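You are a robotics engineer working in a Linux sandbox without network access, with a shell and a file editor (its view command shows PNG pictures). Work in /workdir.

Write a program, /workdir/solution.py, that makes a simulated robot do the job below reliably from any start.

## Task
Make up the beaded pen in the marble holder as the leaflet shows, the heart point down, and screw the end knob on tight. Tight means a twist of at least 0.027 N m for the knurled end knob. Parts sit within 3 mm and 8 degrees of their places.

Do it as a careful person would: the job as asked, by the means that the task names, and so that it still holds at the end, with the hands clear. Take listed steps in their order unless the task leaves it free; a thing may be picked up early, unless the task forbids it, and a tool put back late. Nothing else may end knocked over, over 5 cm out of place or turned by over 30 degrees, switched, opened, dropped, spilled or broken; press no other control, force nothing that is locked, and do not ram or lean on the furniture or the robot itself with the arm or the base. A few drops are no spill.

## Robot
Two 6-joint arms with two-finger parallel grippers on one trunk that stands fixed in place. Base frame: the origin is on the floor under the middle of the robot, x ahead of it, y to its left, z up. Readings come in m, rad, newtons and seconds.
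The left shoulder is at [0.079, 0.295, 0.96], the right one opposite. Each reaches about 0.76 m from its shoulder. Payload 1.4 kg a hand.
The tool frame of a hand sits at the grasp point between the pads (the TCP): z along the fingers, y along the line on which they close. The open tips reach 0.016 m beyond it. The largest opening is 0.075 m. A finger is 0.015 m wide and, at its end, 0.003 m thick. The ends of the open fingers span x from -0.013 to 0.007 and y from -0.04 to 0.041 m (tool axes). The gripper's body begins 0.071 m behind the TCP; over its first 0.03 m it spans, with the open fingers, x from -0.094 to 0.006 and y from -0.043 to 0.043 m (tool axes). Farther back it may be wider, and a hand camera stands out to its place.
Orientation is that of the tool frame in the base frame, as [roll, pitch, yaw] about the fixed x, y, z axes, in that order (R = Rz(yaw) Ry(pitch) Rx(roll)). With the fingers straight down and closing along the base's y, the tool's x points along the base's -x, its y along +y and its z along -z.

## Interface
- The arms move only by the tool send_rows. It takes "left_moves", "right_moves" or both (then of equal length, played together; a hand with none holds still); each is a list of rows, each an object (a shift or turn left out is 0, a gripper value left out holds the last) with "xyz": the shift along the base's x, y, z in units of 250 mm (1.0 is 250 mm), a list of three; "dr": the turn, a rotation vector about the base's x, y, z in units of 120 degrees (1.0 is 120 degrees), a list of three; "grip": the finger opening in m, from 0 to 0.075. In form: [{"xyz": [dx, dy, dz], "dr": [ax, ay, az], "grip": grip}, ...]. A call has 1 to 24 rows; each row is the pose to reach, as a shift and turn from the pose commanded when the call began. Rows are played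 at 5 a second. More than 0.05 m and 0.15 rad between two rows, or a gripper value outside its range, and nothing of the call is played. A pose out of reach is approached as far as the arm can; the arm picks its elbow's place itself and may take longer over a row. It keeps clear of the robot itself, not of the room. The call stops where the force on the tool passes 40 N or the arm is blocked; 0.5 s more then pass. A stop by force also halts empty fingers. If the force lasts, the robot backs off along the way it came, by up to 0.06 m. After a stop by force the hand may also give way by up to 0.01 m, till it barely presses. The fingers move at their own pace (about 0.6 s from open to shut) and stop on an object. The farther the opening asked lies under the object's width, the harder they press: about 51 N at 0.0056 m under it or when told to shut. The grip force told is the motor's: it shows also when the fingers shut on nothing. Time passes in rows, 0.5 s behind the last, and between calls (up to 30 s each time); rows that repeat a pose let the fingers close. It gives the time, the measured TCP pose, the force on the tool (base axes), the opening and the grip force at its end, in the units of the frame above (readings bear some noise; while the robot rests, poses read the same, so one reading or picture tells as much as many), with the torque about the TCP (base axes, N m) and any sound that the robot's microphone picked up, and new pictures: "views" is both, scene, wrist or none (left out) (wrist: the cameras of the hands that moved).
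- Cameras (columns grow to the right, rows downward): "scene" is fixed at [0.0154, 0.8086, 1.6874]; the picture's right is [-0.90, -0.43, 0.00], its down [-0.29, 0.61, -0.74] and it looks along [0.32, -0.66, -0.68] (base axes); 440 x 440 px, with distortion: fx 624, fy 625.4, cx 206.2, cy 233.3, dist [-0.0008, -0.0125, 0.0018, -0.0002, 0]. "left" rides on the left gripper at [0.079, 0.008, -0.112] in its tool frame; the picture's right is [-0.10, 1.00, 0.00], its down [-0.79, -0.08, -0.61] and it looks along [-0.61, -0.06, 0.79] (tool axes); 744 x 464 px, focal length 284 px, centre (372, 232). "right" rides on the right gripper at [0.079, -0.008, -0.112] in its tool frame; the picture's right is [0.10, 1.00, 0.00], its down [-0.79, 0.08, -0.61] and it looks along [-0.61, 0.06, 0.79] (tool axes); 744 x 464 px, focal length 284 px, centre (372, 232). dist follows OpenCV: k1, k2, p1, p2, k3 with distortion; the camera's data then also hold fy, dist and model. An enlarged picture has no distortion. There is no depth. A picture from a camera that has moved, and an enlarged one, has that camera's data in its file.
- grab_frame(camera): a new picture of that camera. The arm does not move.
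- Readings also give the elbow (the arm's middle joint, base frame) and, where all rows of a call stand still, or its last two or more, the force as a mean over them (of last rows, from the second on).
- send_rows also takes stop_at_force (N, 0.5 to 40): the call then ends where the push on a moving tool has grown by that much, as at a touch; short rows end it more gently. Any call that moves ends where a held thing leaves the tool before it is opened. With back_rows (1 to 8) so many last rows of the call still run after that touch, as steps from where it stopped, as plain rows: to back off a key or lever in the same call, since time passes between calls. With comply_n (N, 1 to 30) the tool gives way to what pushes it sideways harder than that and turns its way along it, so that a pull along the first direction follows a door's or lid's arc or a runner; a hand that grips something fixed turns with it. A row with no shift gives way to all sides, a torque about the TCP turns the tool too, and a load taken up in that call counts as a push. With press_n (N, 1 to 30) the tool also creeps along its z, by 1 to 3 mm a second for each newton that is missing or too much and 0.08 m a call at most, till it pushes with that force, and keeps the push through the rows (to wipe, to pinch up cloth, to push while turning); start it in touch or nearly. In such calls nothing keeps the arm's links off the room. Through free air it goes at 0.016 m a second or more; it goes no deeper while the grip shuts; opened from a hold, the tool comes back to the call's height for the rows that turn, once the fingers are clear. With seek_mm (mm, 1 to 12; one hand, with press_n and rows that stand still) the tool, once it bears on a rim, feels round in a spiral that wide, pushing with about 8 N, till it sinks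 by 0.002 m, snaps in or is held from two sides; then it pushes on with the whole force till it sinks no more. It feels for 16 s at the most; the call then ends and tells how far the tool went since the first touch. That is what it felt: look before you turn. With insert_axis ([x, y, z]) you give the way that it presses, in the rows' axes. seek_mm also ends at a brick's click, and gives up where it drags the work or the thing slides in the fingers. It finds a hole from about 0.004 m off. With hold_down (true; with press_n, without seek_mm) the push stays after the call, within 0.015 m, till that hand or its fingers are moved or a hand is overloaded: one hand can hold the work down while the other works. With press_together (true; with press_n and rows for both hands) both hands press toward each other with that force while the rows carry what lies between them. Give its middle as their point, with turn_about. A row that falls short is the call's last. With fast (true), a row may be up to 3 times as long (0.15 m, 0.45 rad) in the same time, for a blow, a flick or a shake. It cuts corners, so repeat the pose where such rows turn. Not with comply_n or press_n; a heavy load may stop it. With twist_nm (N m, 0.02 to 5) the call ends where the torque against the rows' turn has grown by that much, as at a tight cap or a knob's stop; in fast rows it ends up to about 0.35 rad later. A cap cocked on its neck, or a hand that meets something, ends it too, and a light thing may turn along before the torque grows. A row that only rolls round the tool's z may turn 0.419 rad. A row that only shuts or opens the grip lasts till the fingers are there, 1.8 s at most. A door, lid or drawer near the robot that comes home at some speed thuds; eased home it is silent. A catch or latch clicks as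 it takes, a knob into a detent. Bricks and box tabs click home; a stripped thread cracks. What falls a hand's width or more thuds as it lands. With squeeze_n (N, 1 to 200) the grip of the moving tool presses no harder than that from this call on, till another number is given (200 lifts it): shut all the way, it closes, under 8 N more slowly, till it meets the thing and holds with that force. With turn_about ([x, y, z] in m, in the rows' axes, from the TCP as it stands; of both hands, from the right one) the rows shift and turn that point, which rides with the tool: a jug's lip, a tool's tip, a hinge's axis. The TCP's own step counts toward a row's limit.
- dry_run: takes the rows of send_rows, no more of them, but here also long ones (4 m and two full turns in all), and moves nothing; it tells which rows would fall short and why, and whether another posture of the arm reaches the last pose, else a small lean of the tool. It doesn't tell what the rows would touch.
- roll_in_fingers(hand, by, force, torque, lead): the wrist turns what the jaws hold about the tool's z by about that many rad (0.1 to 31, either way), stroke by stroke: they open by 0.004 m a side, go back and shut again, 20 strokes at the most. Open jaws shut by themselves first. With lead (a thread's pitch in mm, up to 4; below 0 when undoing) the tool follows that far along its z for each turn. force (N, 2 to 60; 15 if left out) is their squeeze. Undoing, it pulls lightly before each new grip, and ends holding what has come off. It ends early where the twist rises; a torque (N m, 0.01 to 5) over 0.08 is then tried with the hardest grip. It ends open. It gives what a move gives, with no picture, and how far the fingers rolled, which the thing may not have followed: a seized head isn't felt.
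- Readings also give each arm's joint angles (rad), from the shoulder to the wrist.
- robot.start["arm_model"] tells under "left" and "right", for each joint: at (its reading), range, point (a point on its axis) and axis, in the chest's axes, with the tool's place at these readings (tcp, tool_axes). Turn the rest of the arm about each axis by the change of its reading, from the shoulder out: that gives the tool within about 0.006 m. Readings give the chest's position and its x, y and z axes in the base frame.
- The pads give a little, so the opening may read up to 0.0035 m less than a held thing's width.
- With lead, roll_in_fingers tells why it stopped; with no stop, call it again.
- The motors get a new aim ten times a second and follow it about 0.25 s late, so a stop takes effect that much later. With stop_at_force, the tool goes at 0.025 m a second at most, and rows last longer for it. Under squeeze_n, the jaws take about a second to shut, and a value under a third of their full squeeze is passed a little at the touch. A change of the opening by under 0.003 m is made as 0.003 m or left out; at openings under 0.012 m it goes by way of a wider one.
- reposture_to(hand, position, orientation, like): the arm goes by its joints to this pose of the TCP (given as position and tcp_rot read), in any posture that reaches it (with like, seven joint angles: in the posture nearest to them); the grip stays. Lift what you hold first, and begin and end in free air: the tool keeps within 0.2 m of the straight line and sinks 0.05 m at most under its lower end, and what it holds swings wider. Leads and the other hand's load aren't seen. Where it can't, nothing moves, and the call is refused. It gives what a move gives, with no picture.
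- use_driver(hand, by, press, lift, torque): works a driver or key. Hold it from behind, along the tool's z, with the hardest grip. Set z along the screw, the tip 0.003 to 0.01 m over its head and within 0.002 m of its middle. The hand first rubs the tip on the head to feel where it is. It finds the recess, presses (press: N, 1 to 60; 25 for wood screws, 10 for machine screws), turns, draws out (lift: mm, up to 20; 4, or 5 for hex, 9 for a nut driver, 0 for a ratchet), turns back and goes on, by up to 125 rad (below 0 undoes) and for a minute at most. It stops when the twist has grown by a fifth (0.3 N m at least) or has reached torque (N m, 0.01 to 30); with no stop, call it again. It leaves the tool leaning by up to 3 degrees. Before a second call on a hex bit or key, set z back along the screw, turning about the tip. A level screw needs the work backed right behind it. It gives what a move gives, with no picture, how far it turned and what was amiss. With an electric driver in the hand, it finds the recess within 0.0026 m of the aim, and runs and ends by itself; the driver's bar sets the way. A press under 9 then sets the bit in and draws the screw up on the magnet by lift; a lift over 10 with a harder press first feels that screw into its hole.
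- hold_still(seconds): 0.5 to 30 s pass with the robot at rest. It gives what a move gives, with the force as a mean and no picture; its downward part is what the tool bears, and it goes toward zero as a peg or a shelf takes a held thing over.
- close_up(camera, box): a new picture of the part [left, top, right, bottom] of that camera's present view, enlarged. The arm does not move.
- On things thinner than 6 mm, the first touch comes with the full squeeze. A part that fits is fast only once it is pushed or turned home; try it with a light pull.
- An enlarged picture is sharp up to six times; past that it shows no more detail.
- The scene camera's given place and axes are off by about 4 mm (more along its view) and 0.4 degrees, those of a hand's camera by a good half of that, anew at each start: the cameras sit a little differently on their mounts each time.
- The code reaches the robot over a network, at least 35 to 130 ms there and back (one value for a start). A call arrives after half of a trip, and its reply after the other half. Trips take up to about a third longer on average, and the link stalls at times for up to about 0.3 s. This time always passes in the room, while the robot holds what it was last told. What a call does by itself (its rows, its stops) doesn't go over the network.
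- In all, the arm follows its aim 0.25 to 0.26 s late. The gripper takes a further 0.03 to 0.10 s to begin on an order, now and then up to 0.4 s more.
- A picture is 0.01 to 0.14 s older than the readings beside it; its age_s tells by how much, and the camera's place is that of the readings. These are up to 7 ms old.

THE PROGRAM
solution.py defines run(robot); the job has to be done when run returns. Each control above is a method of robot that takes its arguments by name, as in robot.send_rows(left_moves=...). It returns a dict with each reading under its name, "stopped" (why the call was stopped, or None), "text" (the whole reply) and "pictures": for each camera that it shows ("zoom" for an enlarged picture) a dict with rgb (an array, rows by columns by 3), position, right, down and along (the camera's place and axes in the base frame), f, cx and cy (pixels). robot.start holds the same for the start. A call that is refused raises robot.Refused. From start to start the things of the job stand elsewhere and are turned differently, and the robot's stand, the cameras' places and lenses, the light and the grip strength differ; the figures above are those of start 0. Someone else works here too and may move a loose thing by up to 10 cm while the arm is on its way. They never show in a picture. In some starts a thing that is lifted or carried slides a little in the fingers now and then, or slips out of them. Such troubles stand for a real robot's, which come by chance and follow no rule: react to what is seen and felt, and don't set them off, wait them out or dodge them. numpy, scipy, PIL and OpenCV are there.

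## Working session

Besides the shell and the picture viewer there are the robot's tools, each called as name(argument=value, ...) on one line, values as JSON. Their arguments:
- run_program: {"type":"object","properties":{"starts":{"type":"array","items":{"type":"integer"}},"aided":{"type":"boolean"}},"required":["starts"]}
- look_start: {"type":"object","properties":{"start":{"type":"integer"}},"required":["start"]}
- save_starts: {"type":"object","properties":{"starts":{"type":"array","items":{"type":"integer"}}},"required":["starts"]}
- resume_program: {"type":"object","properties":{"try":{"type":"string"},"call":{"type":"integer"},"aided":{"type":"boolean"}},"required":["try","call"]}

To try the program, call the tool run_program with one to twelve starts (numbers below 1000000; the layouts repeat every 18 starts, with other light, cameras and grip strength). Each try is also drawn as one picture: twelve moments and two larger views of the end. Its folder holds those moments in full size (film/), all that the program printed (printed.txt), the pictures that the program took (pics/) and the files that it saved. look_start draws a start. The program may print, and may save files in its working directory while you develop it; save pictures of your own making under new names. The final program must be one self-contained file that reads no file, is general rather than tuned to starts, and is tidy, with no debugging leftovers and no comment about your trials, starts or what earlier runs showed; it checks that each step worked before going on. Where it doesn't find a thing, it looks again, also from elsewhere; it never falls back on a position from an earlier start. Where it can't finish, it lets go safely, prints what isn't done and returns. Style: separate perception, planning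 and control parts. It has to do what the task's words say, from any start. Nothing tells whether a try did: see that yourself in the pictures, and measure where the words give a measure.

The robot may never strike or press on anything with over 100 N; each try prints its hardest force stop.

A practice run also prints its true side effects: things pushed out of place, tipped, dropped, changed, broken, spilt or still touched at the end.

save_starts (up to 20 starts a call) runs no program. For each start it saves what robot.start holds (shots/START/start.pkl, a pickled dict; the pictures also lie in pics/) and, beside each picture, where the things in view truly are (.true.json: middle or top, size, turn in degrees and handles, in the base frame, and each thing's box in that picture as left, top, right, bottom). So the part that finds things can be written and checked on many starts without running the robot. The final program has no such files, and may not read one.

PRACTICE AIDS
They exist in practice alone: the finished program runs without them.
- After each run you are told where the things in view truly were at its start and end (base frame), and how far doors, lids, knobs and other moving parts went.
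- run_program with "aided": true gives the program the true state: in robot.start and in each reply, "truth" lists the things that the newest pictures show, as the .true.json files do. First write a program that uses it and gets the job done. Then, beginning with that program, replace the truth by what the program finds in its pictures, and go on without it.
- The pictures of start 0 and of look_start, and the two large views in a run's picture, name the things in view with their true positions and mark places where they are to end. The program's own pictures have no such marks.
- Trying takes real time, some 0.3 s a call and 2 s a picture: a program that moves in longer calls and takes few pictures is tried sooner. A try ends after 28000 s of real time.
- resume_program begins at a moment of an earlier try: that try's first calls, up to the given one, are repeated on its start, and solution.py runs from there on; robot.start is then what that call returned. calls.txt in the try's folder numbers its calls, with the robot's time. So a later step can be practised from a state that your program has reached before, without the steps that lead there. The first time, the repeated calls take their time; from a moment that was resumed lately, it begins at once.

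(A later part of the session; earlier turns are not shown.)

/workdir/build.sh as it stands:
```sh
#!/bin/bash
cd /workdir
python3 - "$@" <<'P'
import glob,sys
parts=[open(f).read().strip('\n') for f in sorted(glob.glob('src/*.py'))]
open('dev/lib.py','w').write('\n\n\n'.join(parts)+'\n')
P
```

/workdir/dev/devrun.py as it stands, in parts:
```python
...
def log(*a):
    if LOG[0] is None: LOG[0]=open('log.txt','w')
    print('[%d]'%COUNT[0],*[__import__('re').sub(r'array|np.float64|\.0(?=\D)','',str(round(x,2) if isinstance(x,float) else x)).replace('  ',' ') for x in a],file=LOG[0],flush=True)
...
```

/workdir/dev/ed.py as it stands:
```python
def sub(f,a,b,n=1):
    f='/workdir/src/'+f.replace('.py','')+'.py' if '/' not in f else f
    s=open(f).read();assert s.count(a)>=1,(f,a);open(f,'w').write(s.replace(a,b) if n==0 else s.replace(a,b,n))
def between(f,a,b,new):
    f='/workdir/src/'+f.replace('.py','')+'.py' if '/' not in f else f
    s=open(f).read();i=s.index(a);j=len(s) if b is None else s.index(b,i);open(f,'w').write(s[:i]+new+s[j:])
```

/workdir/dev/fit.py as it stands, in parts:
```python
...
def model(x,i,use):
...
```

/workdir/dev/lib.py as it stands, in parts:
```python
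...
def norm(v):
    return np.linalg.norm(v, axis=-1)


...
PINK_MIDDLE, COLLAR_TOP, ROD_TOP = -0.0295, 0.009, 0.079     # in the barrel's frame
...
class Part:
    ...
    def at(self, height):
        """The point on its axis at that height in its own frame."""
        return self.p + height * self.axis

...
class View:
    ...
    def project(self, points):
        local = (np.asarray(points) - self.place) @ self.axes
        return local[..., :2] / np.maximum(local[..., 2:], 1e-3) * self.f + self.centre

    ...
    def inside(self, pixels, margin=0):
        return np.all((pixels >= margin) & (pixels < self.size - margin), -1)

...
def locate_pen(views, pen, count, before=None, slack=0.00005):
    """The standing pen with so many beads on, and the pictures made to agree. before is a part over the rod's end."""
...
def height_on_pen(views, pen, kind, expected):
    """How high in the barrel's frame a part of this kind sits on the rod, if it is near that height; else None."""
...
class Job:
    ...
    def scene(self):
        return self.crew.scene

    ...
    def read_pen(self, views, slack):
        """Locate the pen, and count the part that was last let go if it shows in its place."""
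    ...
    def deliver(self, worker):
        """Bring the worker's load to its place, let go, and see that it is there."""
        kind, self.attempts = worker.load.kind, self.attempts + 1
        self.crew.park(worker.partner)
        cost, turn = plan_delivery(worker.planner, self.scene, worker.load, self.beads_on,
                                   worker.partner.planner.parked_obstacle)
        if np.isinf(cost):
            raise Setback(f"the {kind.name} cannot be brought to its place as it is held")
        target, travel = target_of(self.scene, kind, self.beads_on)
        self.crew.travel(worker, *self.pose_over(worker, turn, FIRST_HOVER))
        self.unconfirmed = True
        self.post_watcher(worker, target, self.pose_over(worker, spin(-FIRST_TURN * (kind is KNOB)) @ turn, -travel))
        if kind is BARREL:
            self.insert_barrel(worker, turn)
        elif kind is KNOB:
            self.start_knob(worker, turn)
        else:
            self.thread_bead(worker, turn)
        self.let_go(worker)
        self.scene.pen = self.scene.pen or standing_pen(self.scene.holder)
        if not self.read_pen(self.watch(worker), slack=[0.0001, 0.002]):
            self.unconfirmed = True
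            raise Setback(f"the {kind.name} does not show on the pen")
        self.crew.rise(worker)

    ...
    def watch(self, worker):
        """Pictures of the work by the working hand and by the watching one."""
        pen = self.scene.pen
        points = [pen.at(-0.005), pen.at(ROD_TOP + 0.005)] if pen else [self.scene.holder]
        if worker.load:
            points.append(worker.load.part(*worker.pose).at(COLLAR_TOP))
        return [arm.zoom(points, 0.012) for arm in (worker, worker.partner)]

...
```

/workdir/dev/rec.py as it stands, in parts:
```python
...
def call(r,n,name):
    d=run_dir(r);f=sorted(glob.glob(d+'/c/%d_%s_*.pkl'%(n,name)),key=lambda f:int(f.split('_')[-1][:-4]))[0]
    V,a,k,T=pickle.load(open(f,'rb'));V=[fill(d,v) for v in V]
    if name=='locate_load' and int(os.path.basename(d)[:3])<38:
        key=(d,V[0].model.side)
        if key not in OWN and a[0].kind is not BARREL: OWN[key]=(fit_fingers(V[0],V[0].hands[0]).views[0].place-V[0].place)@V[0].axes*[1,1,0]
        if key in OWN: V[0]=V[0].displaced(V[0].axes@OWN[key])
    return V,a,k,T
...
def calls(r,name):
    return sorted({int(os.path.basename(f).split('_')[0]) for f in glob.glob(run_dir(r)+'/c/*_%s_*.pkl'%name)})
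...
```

```bash
cd /workdir && cp -r src src_057 && cat dev/ends.py dev/pp.py; python3 dev/ends.py 057; for s in 252 254 255 260 261 262; do echo == $s; ls runs/057_start$s/pics | grep png | grep -v zoom | sed 's/.png//' | tr '\n' ' '; echo; done
```

```text
import cv2,glob,sys,os,numpy as np
ims=[]
for d in sorted(glob.glob('/workdir/runs/%s_*'%sys.argv[1])):
    fs=sorted(glob.glob(d+'/pics/*_zoom.png'),key=lambda f:int(os.path.basename(f).split('_')[0]))[-2:]
    for f in fs:
        im=cv2.imread(f)[::-1,::-1];h,w=im.shape[:2]
        im=cv2.resize(im[:,w//2-h//4:w//2+h//4],(190,380)).copy();cv2.putText(im,d.split('start')[1],(4,16),0,0.6,(0,255,255),2);ims.append(im)
while len(ims)%8: ims.append(ims[0]*0)
cv2.imwrite('/workdir/a.png',np.vstack([np.hstack(ims[i:i+8]) for i in range(0,len(ims),8)]))
import sys,glob,cv2,numpy as np,os
d=glob.glob('/workdir/runs/%03d_start%s'%tuple(int(x) if i==0 else x for i,x in enumerate(sys.argv[1].split('.'))))[0]
S=float(os.environ.get('S',0.55));C=int(os.environ.get('C',4));ims=[]
for n in sys.argv[2:]:
    f=glob.glob(d+'/pics/%03d_*.png'%int(n))[0]
    im=cv2.resize(cv2.imread(f),None,fx=S,fy=S,interpolation=cv2.INTER_AREA)[::-1,::-1].copy()
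    cv2.putText(im,n,(4,14),0,0.5,(0,255,255));ims.append(im)
while len(ims)%C: ims.append(0*ims[0])
cv2.imwrite('/workdir/a.png',np.vstack([np.hstack(ims[i:i+C]) for i in range(0,len(ims),C)]))
== 252
000_left 000_right 000_scene 005_left 009_left 014_left 018_left 021_left 025_left 027_left 030_left 035_right 039_right 044_right 048_right 051_right 055_right 057_right 060_right 371_left 373_left 376_left 378_left 380_left 383_left 385_left 389_right 391_right 393_right 395_right 397_right 
== 254
000_left 000_right 000_scene 005_left 009_left 014_left 018_left 021_left 025_left 027_left 030_left 035_right 039_right 044_right 048_right 051_right 055_right 057_right 060_right 196_left 199_left 202_left 204_left 206_left 209_left 211_left 213_left 217_right 220_right 222_right 224_right 226_right 431_left 433_left 437_left 439_left 441_left 443_left 445_left 447_left 451_right 453_right 457_right 459_right 461_right 463_right 465_right 
== 255
000_left 000_right 000_scene 005_left 009_left 014_left 018_left 021_left 025_left 027_left 030_left 035_right 039_right 044_right 048_right 051_right 055_right 057_right 060_right 188_left 190_left 193_left 196_left 198_left 200_left 206_right 208_right 210_right 212_right 214_right 217_right 247_left 249_left 252_left 254_left 256_left 259_left 261_left 265_right 267_right 270_right 273_right 275_right 277_right 279_right 281_right 
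== 260
000_left 000_right 000_scene 005_left 009_left 014_left 018_left 021_left 025_left 027_left 030_left 035_right 039_right 044_right 048_right 051_right 055_right 057_right 060_right 140_left 142_left 146_left 148_left 150_left 153_left 155_left 157_left 162_right 164_right 166_right 168_right 171_right 
== 261
000_left 000_right 000_scene 005_left 009_left 014_left 018_left 021_left 025_left 027_left 030_left 035_right 039_right 044_right 048_right 051_right 055_right 057_right 060_right 168_right 171_right 174_right 176_right 178_right 181_right 
== 262
000_left 000_right 000_scene 005_left 009_left 014_left 018_left 021_left 025_left 027_left 030_left 035_right 039_right 044_right 048_right 051_right 055_right 057_right 060_right 294_left 296_left 299_left 301_left 303_left 305_left 308_left 310_left 315_right 317_right 319_right 321_right 324_right 
```

View /workdir/a.png

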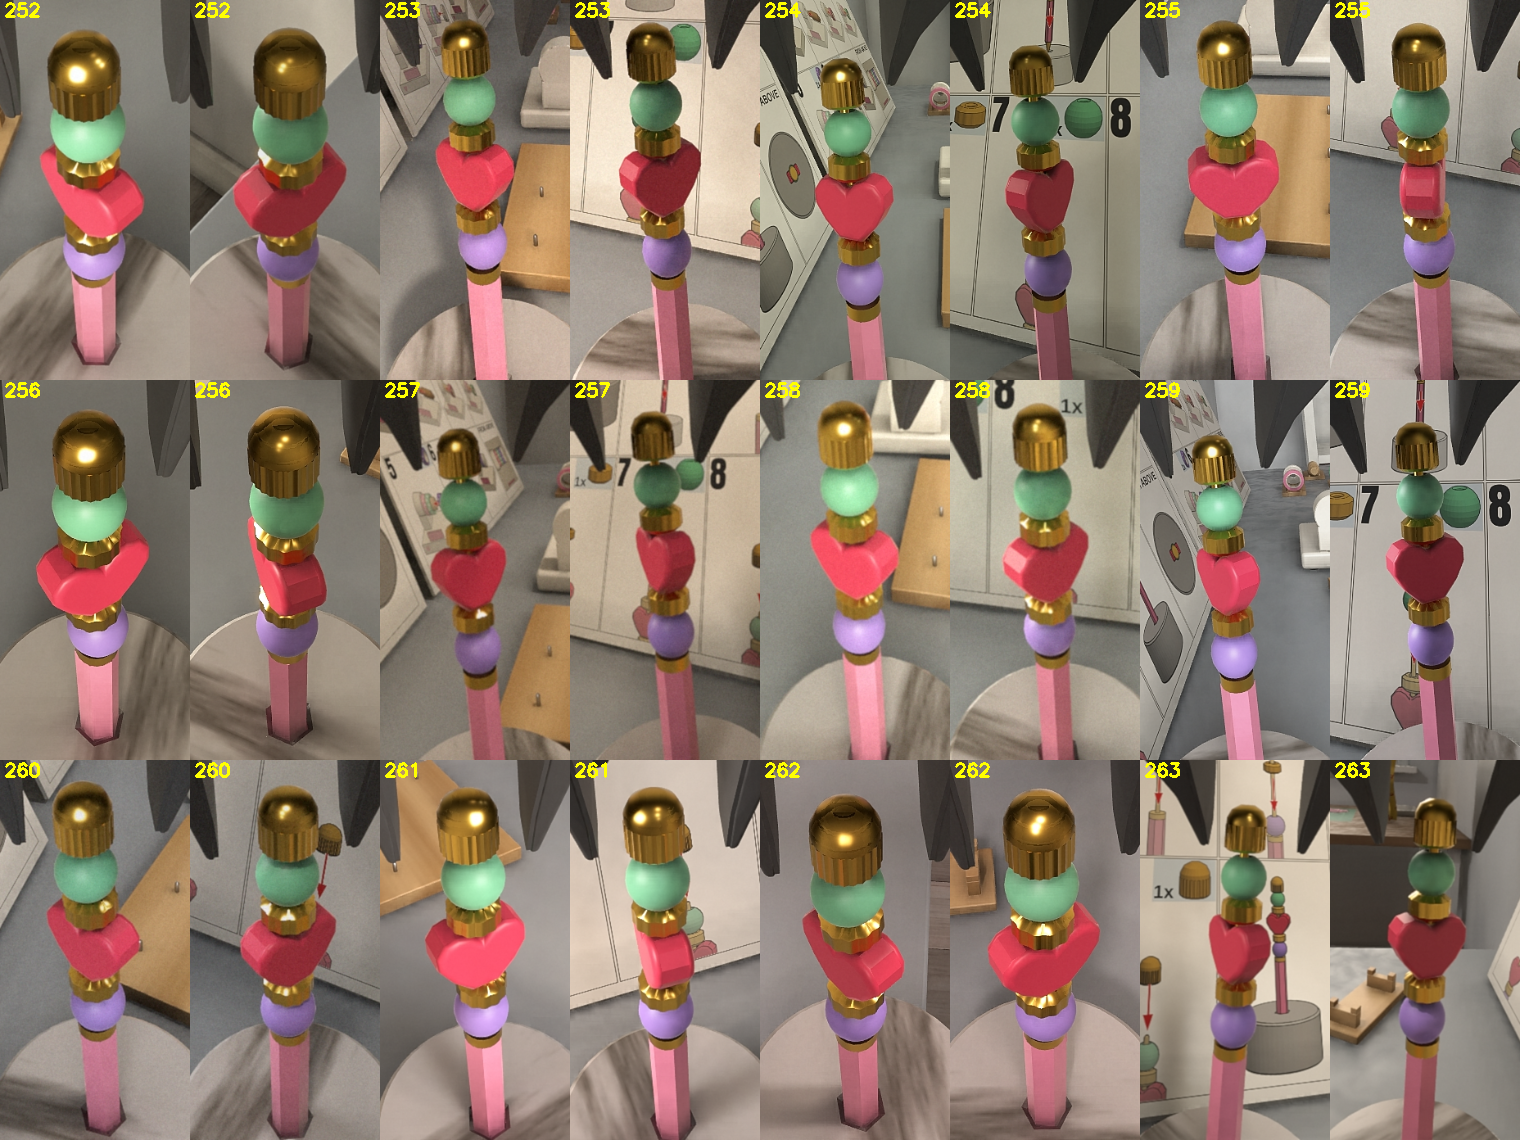

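```bash
cd /workdir && for s in 254 255; do ls runs/057_start$s/pics | grep png | sed 's/.png//' | awk -F_ '$1>150 && $1<250' | tr '\n' ' '; echo; done; ls runs/057_start261/pics | grep png | sed 's/.png//' | awk -F_ '$1>120 && $1<240' | tr '\n' ' '
```

```text
153_zoom 168_zoom 169_zoom 170_zoom 171_zoom 175_zoom 176_zoom 177_zoom 178_zoom 180_zoom 181_zoom 182_zoom 183_zoom 187_zoom 188_zoom 196_left 199_left 202_left 204_left 206_left 209_left 211_left 213_left 217_right 220_right 222_right 224_right 226_right 232_zoom 235_zoom 237_zoom 240_zoom 244_zoom 247_zoom 
154_zoom 155_zoom 156_zoom 157_zoom 161_zoom 162_zoom 163_zoom 164_zoom 166_zoom 167_zoom 168_zoom 169_zoom 171_zoom 172_zoom 173_zoom 174_zoom 179_zoom 180_zoom 188_left 190_left 193_left 196_left 198_left 200_left 206_right 208_right 210_right 212_right 214_right 217_right 221_zoom 226_zoom 228_zoom 230_zoom 232_zoom 236_zoom 242_zoom 247_left 249_left 
122_zoom 125_zoom 128_zoom 143_zoom 144_zoom 147_zoom 148_zoom 151_zoom 152_zoom 155_zoom 156_zoom 159_zoom 160_zoom 162_zoom 163_zoom 164_zoom 165_zoom 168_right 171_right 174_right 176_right 178_right 181_right 186_zoom 187_zoom 191_zoom 192_zoom 194_zoom 195_zoom 197_zoom 198_zoom 200_zoom 201_zoom 204_zoom 205_zoom 206_zoom 207_zoom 210_zoom 211_zoom 218_zoom 220_zoom 228_zoom 
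```

```bash
cd /workdir && S=0.5 python3 dev/pp.py 57.254 180 181 187 188 && cp a.png b.png && S=0.5 python3 dev/pp.py 57.255 171 172 179 180 && cp a.png c.png && S=0.5 python3 dev/pp.py 57.261 143 144 159 160 164 165 186 187 && python3 -c "
import cv2,numpy as np
cv2.imwrite('a.png',np.vstack([cv2.imread(f) for f in ('b.png','c.png','a.png')]))"
```

```text
(no output)
```

View /workdir/a.png

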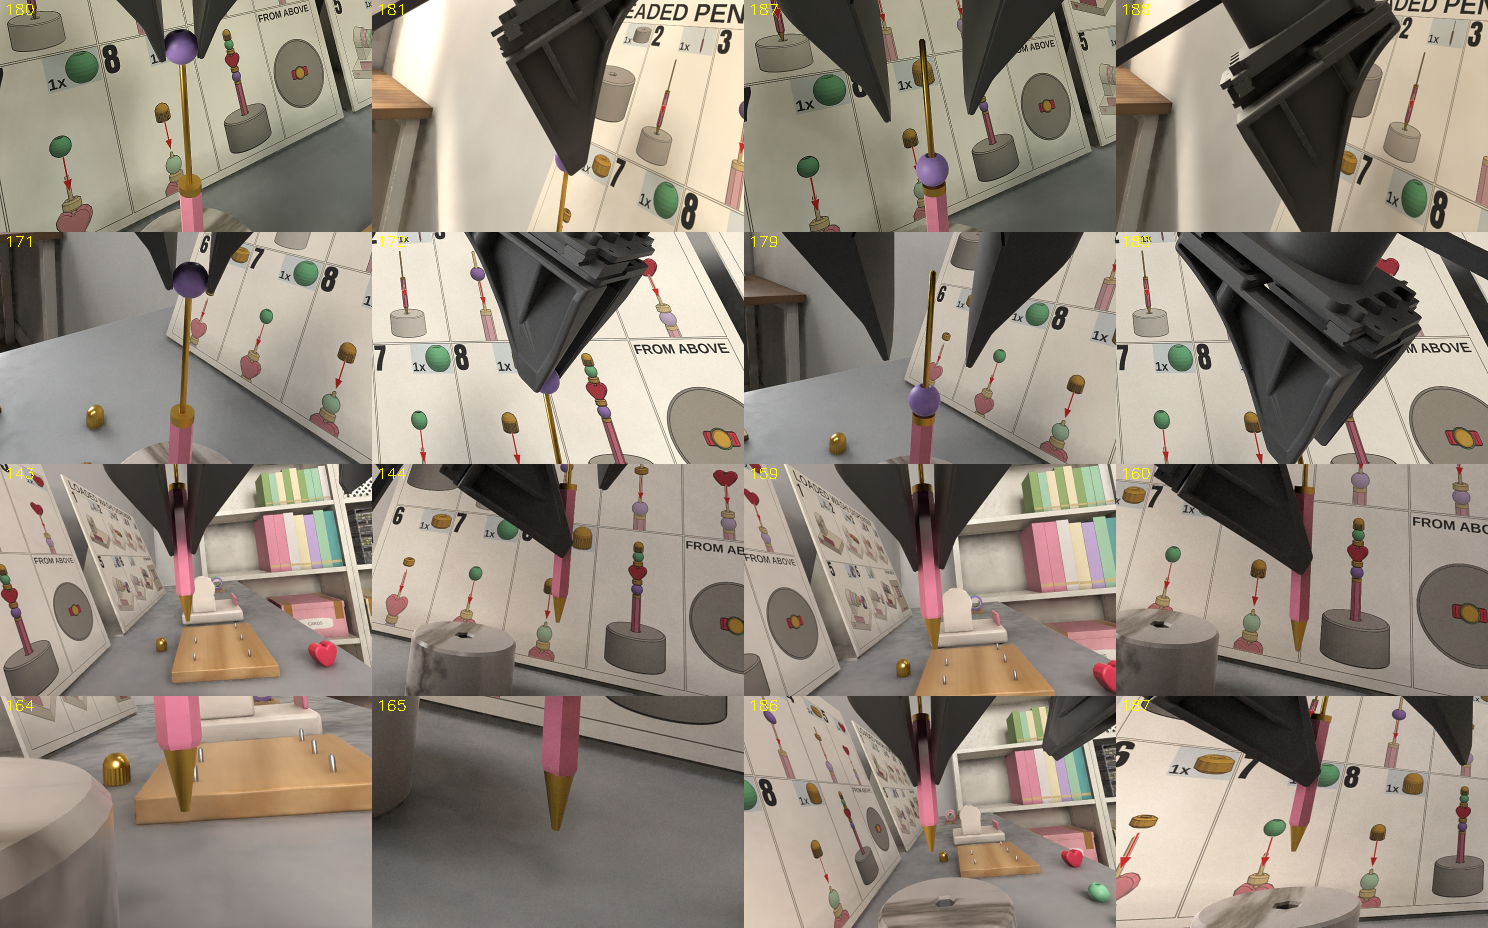

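```bash
cd /workdir && export OMP_NUM_THREADS=1 && grep -n "def inside" -A4 src/*.py && cat > dev/e63.py <<'EOF'
from ed import *
sub('60_job','''        if not self.read_pen(self.watch(worker), slack=[0.0001, 0.002]):
''','''        own, watching = self.watch(worker)
        views = [own, watching] if watching.inside(watching.project(self.scene.pen.at(COLLAR_TOP))) else [own]
        if not self.read_pen(views, slack=[0.0001, 0.002][:len(views)]):
''')
EOF
cd dev && PYTHONPATH=.:$PYTHONPATH python3 e63.py && cd .. && ./build.sh && cat > dev/hp1.py <<'EOF'
from rec import *
import lib
# the check after letting go, replayed with the working hand's picture alone
bad=0;tot=0;dh=[];dp=[]
for d in sorted(glob.glob('/workdir/runs/05[02]_start*')):
    r='%d.%s'%(int(os.path.basename(d)[:3]),d.split('start')[-1])
    if not os.path.exists(d+'/log.txt'): continue
    for n in calls(r,'height_on_pen'):
        V,a,k,T=call(r,n,'height_on_pen')
        if V[0].model.side==V[1].model.side: continue
        pen2,kind,seat=a
        V1,a1,k1,T=call(r,n,'locate_pen')
        h2=height_on_pen(V,*a)
        try:
            pen,W=locate_pen(V1[:1],*a1,slack=[0.0001]);h=height_on_pen(W,pen,kind,seat)
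        except Setback as e: h=None;pen=pen2
        tot+=1;dp.append(norm(pen.p-pen2.p))
        ok=lambda h:h is not None and abs(h-seat)<=0.004
        if ok(h)!=ok(h2): bad+=1;print(r,n,kind.name,h,h2,seat,flush=True)
        elif ok(h): dh.append(h-h2)
print(tot,bad,'height diff mm',np.percentile(np.abs(dh),[50,95,100])*1000,'pen diff',np.percentile(dp,[50,95,100])*1000)
EOF
cd dev && PYTHONPATH=.:$PYTHONPATH timeout 550 python3 hp1.py
```

```text
src/20_calib.py:94:    def inside(self, pixels, margin=0):
src/20_calib.py-95-        return np.all((pixels >= margin) & (pixels < self.size - margin), -1)
src/20_calib.py-96-
src/20_calib.py-97-    def sample(self, image, pixels):
src/20_calib.py-98-        """Interpolated values of an image at an array (rows by columns) of pixel coordinates."""
113 0 height diff mm [0.2 0.7 1.8] pen diff [0.6 3.2 7.7]
```

```bash
cd /workdir && cmp solution.py runs/057_start252/solution.py && echo same; wc -l solution.py; diff solution.py dev/lib.py; ls runs | tail -5
```

```text
same
2781 solution.py
2633c2633,2635
<         if not self.read_pen(self.watch(worker), slack=[0.0001, 0.002]):
---
>         own, watching = self.watch(worker)
>         views = [own, watching] if watching.inside(watching.project(self.scene.pen.at(COLLAR_TOP))) else [own]
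>         if not self.read_pen(views, slack=[0.0001, 0.002][:len(views)]):
057_start259
057_start260
057_start261
057_start262
057_start263
```

```bash
cd /workdir && sed -n 1,420p solution.py
```

```text
"""Make up the beaded pen in the marble holder.

The hand cameras first calibrate both arms and map the table. Then one hand fetches each part while the
other hand's camera watches from the side, so that the part can be lined up with the socket or the rod.
"""

import contextlib
import copy
import functools
import itertools
from dataclasses import dataclass, field, replace

import cv2
import numpy as np
from scipy import ndimage
from scipy.linalg import block_diag
from scipy.sparse.csgraph import dijkstra
from scipy.spatial import ConvexHull
from scipy.spatial.distance import cdist
from scipy.spatial.transform import Rotation


class Setback(Exception):
    """A step did not work out; a fresh look at the table may mend it."""


# =============================================================================
# Geometry
# =============================================================================

UP = np.array([0.0, 0.0, 1.0])
MOVING_JOINTS = [0, 1, 3, 4, 5, 6]      # the readings list a seventh joint that is fixed
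SHOULDER, ELBOW, WRIST = 1, 2, [3, 4]   # among them: those that lift the whole arm, bend it, and bend the wrist


def unit(v):
    v = np.asarray(v, float)
    return v / np.maximum(np.linalg.norm(v, axis=-1, keepdims=True), 1e-12)


def upward(v):
    """The vector or its opposite, whichever does not point down."""
    return -v if v[2] < 0 else v


def norm(v):
    return np.linalg.norm(v, axis=-1)


def rot(vector):
    """Rotation matrix (or matrices) of a rotation vector."""
    vector = np.array(vector, float)
    return Rotation.from_rotvec(vector.reshape(-1, 3)).as_matrix().reshape(vector.shape + (3,))


def rotvec(matrix):
    return Rotation.from_matrix(np.reshape(matrix, (-1, 3, 3))).as_rotvec().reshape(np.shape(matrix)[:-1])


def spin(yaw):
    """Rotation (or rotations) about the upright."""
    return rot(np.multiply.outer(yaw, UP))


def apply(R, v):
    """Each vector turned by its rotation."""
    return np.einsum("...ij,...j->...i", R, v)


def wrap(angle, period=2 * np.pi):
    return (angle + period / 2) % period - period / 2


def heading(v):
    return np.arctan2(v[..., 1], v[..., 0])


def level(angle):
    """Horizontal unit vector with that heading."""
    return np.stack([np.cos(angle), np.sin(angle), np.zeros_like(angle)], axis=-1)


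def angle_between(a, b):
    return np.arccos(np.clip(np.sum(unit(a) * unit(b), axis=-1), -1, 1))


def turn_onto(a, b):
    """The smallest rotation that takes direction a to direction b."""
    axis = np.cross(a, b)
    if norm(axis) < 1e-9:
        axis = frame_around(a)[:, 0]
    return rot(unit(axis) * angle_between(a, b))


def frame_around(axis):
    """A right-handed frame whose third column is the axis."""
    z = unit(axis)
    x = unit(np.cross([0.0, 1.0, 0.0] if abs(z[1]) < 0.9 else [1.0, 0.0, 0.0], z))
    return np.column_stack([x, np.cross(z, x), z])


def tool_rotation(yaw, tilt):
    """Fingers down with the camera behind, then tipped forward by tilt and headed along yaw."""
    return spin(yaw) @ rot(np.multiply.outer(tilt, [0, -1, 0])) @ np.diag([-1.0, 1.0, -1.0])


def combinations_of(*lists):
    """Arrays that run through every combination of the lists' items together."""
    picks = np.indices([len(items) for items in lists]).reshape(len(lists), -1)
    return [np.asarray(items)[pick] for items, pick in zip(lists, picks)]


def nearest_point(origins, directions, guess):
    """The point that lies closest to all the given rays; the guess settles what they leave open."""
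    across = np.eye(3) - directions[:, :, None] * directions[:, None, :]
    return guess + np.linalg.solve(across.sum(0) + 0.003 * np.eye(3), np.einsum("nij,nj->i", across, origins - guess))


class Chain:
    """Kinematics of one arm; every method takes a batch of joint vectors."""

    def __init__(self, start, side):
        model = start["arm_model"][side]
        origin, axes = np.array(start["chest position"]), np.array(start["chest axes"])
        self.rest = np.array(model["at"])[MOVING_JOINTS]
        self.limits = np.array(model["range"])[MOVING_JOINTS]
        self.points = np.array(model["point"])[MOVING_JOINTS] @ axes + origin
        self.axes = unit(np.array(model["axis"])[MOVING_JOINTS] @ axes)
        self.tcp = np.array(model["tcp"]) @ axes + origin
        self.tool = rot(rotvec((np.array(model["tool_axes"]) @ axes).T))
        self.cross = np.cross(np.eye(3), self.axes[:, None, :])

    def forward(self, q):
        """TCP, tool rotation, joint points and joint axes."""
        turn = (np.asarray(q) - self.rest)[..., None, None]
        turns = np.eye(3) + np.sin(turn) * self.cross + (1 - np.cos(turn)) * (self.cross @ self.cross)
        R = np.broadcast_to(np.eye(3), turn.shape[:-3] + (3, 3))
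        shift = np.zeros(turn.shape[:-3] + (3,))
        points, axes = [], []
        for j in range(6):
            points.append(R @ self.points[j] + shift)
            axes.append(R @ self.axes[j])
            R = R @ turns[..., j, :, :]
            shift = points[-1] - R @ self.points[j]
        return R @ self.tcp + shift, R @ self.tool, np.stack(points, -2), np.stack(axes, -2)

    def pose(self, q):
        return self.forward(q)[:2]

    def jacobian(self, q):
        """TCP, tool rotation, and how the joints shift and turn the tool."""
        p, R, points, axes = self.forward(q)
        columns = np.concatenate([np.cross(axes, p[..., None, :] - points), axes], -1)
        return p, R, np.swapaxes(columns, -1, -2)

    def inverse(self, p, R, seed=None):
        """Joints for tool poses with the elbow up, and whether each pose is reached."""
        p = np.asarray(p, float)
        if seed is None:
            seed = np.zeros(p.shape[:-1] + (6,)) + [0.0, 0.5, 1.5, 0.7, np.pi / 2, 0.0]
            swing = heading(p - self.points[0]) - heading(self.points[3] - self.points[0])
            seed[..., 0] = self.rest[0] + swing * self.axes[0, 2]
        shape = p.shape[:-1]
        q = np.array(np.broadcast_to(seed, shape + (6,))).reshape(-1, 6)
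        p, R = p.reshape(-1, 3), np.broadcast_to(R, shape + (3, 3)).reshape(-1, 3, 3)
        busy, misses = np.arange(len(p)), np.full(len(p), np.inf)
        for attempt in range(30):
            at, turned, jacobian = self.jacobian(q[busy])
            error = np.hstack([p[busy] - at, 0.3 * rotvec(R[busy] @ np.swapaxes(turned, 1, 2))])
            gaining = (norm(error) > 1e-6) & ((norm(error) < 0.95 * misses[busy]) | (attempt < 8))
            misses[busy] = norm(error)
            busy, error, jacobian = busy[gaining], error[gaining], jacobian[gaining] * np.repeat([1, 0.3], 3)[:, None]
            if not len(busy):
                break
            transposed = np.swapaxes(jacobian, 1, 2)
            damping = (1e-8 + 0.02 * np.sum(error ** 2, 1))[:, None, None] * np.eye(6)
            step = np.linalg.solve(transposed @ jacobian + damping, transposed @ error[..., None])[..., 0]
            step /= np.maximum(1.0, np.abs(step).max(1, keepdims=True) / 0.5)
            q[busy] = np.clip(q[busy] + step, self.limits[:, 0] - 0.2, self.limits[:, 1] + 0.2)
        return q.reshape(shape + (6,)), misses.reshape(shape) < 1e-4


# =============================================================================
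# Shapes of the parts, the hand and the things around them
# =============================================================================


def turned_solid(profile, sides=48):
    """Points on a solid of revolution about z, from (radius, z) pairs in mm."""
    ring = level(np.arange(sides) * 2 * np.pi / sides)
    return np.vstack([radius * ring + z * UP for radius, z in profile]) / 1000


def dome(radius, base, rise, angles):
    return [(radius * np.cos(a), base + rise * np.sin(a)) for a in np.radians(angles)]


def heart_lobe(sign):
    """One convex half of the heart, whose faces look along y."""
    rim = np.array([(0, -10), (4.5, -10), (9.3, -5.0), (12.3, -0.5), (13, 3.5), (12.3, 6.8), (9.8, 9.3),
                    (6.3, 10), (2.8, 8.9), (0, 6.3)])
    face = rim + (rim[:, :1] > 0) * unit((5, 1) - rim) * 1.0
    return np.array([(sign * x, side * y, z) for outline, y in ((rim, 4.3), (face, 5.5))
                     for x, z in outline for side in (1, -1)]) / 1000


def barrel_pieces(foot=-64, rod_foot=9):
    """The barrel's six-sided body, collar and rod; foot and rod_foot tell in mm where they begin to show."""
    body = turned_solid([(4.6 if foot == -64 else 5.77, foot), (5.77, foot + 2), (5.77, 5)], 6)[:, [1, 0, 2]]
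    return (("pink", body), ("gold", turned_solid([(5.5, 5), (5.5, 9)], 24)),
            ("gold", turned_solid([(1.3, rod_foot), (1.3, 78.4), (0.7, 79)], 16)))


def all_round(width, height=0.0):
    return tuple((angle, width, height, 0.0) for angle in range(0, 360, 15))


@dataclass(frozen=True, eq=False)
class Kind:
    """A sort of part. Its frame has z along the bore, pointing up in the finished pen."""

    name: str
    pieces: tuple           # convex pieces of its outline, as (colour, points)
    height: float
    squeeze: float          # N
    grips: tuple            # (hand's heading in degrees, width between the pads, height on the part, drawback)
    rests: tuple            # ways to lie, as (turn from upright, degrees of yaw after which it looks the same)
    tilts: tuple = tuple(range(-15, 80, 5))     # degrees by which a hand may lean against the bore and see the pen
    reversible: bool = False
    soft: bool = False

    @property
    def colour(self):
        return self.pieces[0][0]

    @property
    def points(self):
        return np.vstack([points for _, points in self.pieces])

    @property
    def is_ball(self):
        return self.pieces[0][1] is BALL


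UPRIGHT, ON_SIDE = (0, 0, 0), (0, np.pi / 2, 0)
BALL = turned_solid(dome(8, 0, 8, np.linspace(-61, 61, 15)))
PURPLE = Kind("purple bead", (("purple", BALL),), 0.014, 3, all_round(0.016), ((UPRIGHT, 0),),
              reversible=True, soft=True)
GREEN = replace(PURPLE, name="green bead", pieces=(("green", BALL),))
SPACER = Kind("gold spacer", (("gold", turned_solid([(3.3, -4), (6.85, -2.3), (6.85, 2.3), (3.3, 4)])),),
              0.008, 9, all_round(0.014), ((UPRIGHT, 0), (ON_SIDE, 180)), reversible=True)
HEART = Kind("heart bead", (("red", heart_lobe(1)), ("red", heart_lobe(-1))), 0.020, 3,
             ((0, 0.011, 0.0, 0.0), (180, 0.011, 0.0, 0.0), (90, 0.026, 0.0035, 0.6), (270, 0.026, 0.0035, 0.6)),
             ((UPRIGHT, 180), ((np.pi / 2, 0, 0), 360), ((0, 0.88, 0), 360), ((np.pi, 0, 0), 180)), soft=True)
KNOB = Kind("end knob", (("gold", turned_solid([(6.3, -8), (6.9, -7.4)] + dome(6.9, 1.5, 6.5, range(0, 90, 11)))),),
            0.016, 9, all_round(0.014, -0.003), ((UPRIGHT, 0), (ON_SIDE, 360)))
BARREL = Kind("pen barrel", barrel_pieces() + (("gold", turned_solid([(0.6, -79), (4.0, -64)], 24)),), 0.158, 25,
              tuple((angle, 0.010 if angle % 60 else 0.0115, -0.031, 0.0) for angle in range(0, 360, 30)),
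              ((ON_SIDE, 360),), tilts=(60, 65, 70))
BEADS = (PURPLE, SPACER, HEART, SPACER, GREEN)      # from the collar up, as the leaflet shows them

PINK_MIDDLE, COLLAR_TOP, ROD_TOP = -0.0295, 0.009, 0.079     # in the barrel's frame
HOLDER_RADIUS, HOLDER_HEIGHT, SOCKET_DEPTH = 0.040, 0.044, 0.036
MOUTH_LEVEL, KNOB_SEAT = SOCKET_DEPTH - ROD_TOP, 0.083      # likewise, once the pen stands in the holder
HOLDER = turned_solid([(42, 2), (42, -44)])         # about the socket's mouth, a little enlarged


def stack_top(count):
    """Height in the barrel's frame up to which so many beads fill the rod."""
    return COLLAR_TOP + sum(kind.height for kind in BEADS[:count])


def seat_of(kind, count):
    """Height in the barrel's frame at which a part's middle comes to rest over so many beads."""
    return KNOB_SEAT + 0.002 if kind is KNOB else stack_top(count) + kind.height / 2


def pen_pieces(count):
    """What shows of the pen in the holder with so many beads on. The heart spins freely, so it only hides things."""
    pieces = barrel_pieces(1000 * MOUTH_LEVEL, 1000 * stack_top(count))
    for k, kind in enumerate(BEADS[:count]):
        colour, points = (None, turned_solid([(6, -10), (13, 0), (13, 10)], 16)) if kind is HEART else kind.pieces[0]
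        pieces += ((colour, points + (stack_top(k) + kind.height / 2) * UP),)
    return pieces


PAD_DEPTHS = (0.010, 0.011, 0.012, 0.013, 0.0138, 0.0145, 0.0152)      # along the tool's z, where the pads may hold


def hand_pieces(opening):
    """The fingers and the body of a hand, as convex point sets in its tool frame."""
    def slab(stations):
        return np.array([(x, y, z) for z, back, front, inner, outer in stations
                         for x in (back, front) for y in (inner, outer)]) / 1000

    stations = [(17, -5, 7, 0, 3), (-3, -23, 7, 0, 7), (-33, -50, 7, 0, 22), (-52, -94, 7, 0, 28)]
    finger = [slab(pair) for pair in zip(stations, stations[1:])]
    fingers = [(piece + [0, opening / 2, 0]) * [1, side, 1] for side in (1, -1) for piece in finger]
    rail = slab([(-56, -94, 7, -46, 46), (-88, -94, 7, -46, 46)])
    motor = turned_solid([(31, -88), (31, -200)], 8) + [-0.044, 0, 0]
    return fingers + [rail, motor]


def finger_ends(opening):
    """The outline of the two fingers' ends in the tool frame."""
    stations = [(16.3, -4.8, 4.8, 2.0), (15.1, -7.1, 6, 2.2), (-25, -43, 6, 10.3)]
    finger = np.array([(x, y + 0.3 + 500 * opening, z) for z, back, front, thickness in stations
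                       for x in (back, front) for y in (0, thickness)]) / 1000
    return tuple(("dark", finger * [1, side, 1]) for side in (1, -1))


def fingertips(opening):
    return np.array([(x, side * (opening / 2 + 0.003), 0.017) for x in (-0.005, 0.007) for side in (1, -1)])


def box_points(length, width, bottom, top):
    return np.array([(x * length / 2, y * width / 2, z)
                     for z in (bottom, top) for x, y in ((1, 1), (-1, 1), (-1, -1), (1, -1))])


BOARD = box_points(0.136, 0.100, 0.0, 0.010)
BOARD_PEGS = np.array([(x, y, 0.017) for x in (-0.046, 0.0, 0.046) for y in (-0.028, 0.028)])
REST_HEIGHT, REST_BED = 0.020, 0.009        # REST_BED: from the barrel down to the pen rest's plate
FAR = 0.04                                  # larger gaps are not told apart
PLUMB = rot([0, 0.014, 0])                  # to the sagging arms, upright things seem to lean away by this turn

# The tape dispenser about its middle, with its pink blade toward -x: corners, margin and height of each piece.
DISPENSER_SIDE, DISPENSER_HEIGHT = 0.107, 0.082
DISPENSER_BLADE = np.linspace([-0.044, -0.028, 0], [-0.044, 0.024, 0], 14)
DISPENSER = ((box_points(0.105, 0.110, 0, 0)[:4], 0.004, 0.019), (DISPENSER_BLADE[[0, -1]], 0.013, 0.036),
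             (box_points(0.045, 0.024, 0, 0)[:4] + [0.017, 0.039, 0], 0.009, DISPENSER_HEIGHT))


@dataclass(eq=False)
class Block:
    """An upright obstacle over a convex footprint, given by its corners and a rounding radius."""

    corners: np.ndarray
    radius: float
    top: float

    def aside(self, points):
        """Level distance of each point from the footprint; below zero inside."""
        corners = np.atleast_2d(self.corners) @ np.array([1, 1j, 0])[:self.corners.shape[-1]]
        offsets = (points[..., 0] + 1j * points[..., 1])[..., None] - corners
        sides = np.roll(corners, -1) - corners
        shares = offsets * sides.conj() / np.maximum(np.abs(sides) ** 2, 1e-12)
        inside = (shares.imag > 0).all(-1) | (shares.imag < 0).all(-1)
        return np.abs(offsets - shares.real.clip(0, 1) * sides).min(-1) * np.where(inside, -1, 1) - self.radius

    def gap(self, points, radii=0.0):
        """Distance of each point or sphere from the block; below zero inside."""
        corners, margin = np.atleast_2d(self.corners), self.radius + radii + FAR
        near = points[..., 2] < self.top + radii + FAR
        for k in (0, 1):
            near &= (points[..., k] > corners[:, k].min() - margin) & (points[..., k] < corners[:, k].max() + margin)
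        aside, above = self.aside(points[near]), points[near][:, 2] - self.top
        gaps = np.full(points.shape[:-1], np.inf)
        gaps[near] = np.where((aside > 0) & (above > 0), np.hypot(aside, above), np.maximum(aside, above))
        return np.minimum(gaps - radii, FAR)


@dataclass(eq=False)
class Wall:
    """A sheet and all that is behind it."""

    middle: np.ndarray
    normal: np.ndarray
    half_width: float = np.inf

    def gap(self, points, radii=0.0):
        along = unit(np.cross(self.normal, UP))
        beside = np.abs(points @ along - self.middle @ along) - self.half_width
        return np.maximum(points @ self.normal - self.middle @ self.normal, beside) - radii


@dataclass(eq=False)
class Part:
    """A part and where it is. While it is only sighted, its kind is a guess from its colour."""

    kind: Kind
    p: np.ndarray
    R: np.ndarray = field(default_factory=lambda: np.eye(3))
    identified: bool = False

    @property
    def points(self):
        return self.p + self.kind.points @ self.R.T

    @property
    def axis(self):
        return self.R[:, 2]

    @property
    def foot(self):
        return self.points[:, 2].min()

    def at(self, height):
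        """The point on its axis at that height in its own frame."""
        return self.p + height * self.axis

    def as_sighting(self):
        return Part(BARREL, self.at(PINK_MIDDLE), self.R) if self.kind is BARREL else Part(self.kind, self.p)

    @property
    def block(self):
        points = self.points
        if self.kind is BARREL:
            return Block(np.array([self.at(-ROD_TOP), self.at(ROD_TOP)]), 0.006, points[:, 2].max())
        doubt = 0.0 if self.identified else 0.004
        return Block(self.p, norm((points - self.p)[:, :2]).max() + doubt, points[:, 2].max() + doubt)


def standing_pen(mouth):
    return Part(BARREL, mouth - MOUTH_LEVEL * PLUMB[:, 2], PLUMB)


@dataclass(eq=False)
class Load:
    """A part in a hand: its place and turn in the tool frame, and the hand's pose when it was picked up."""
```

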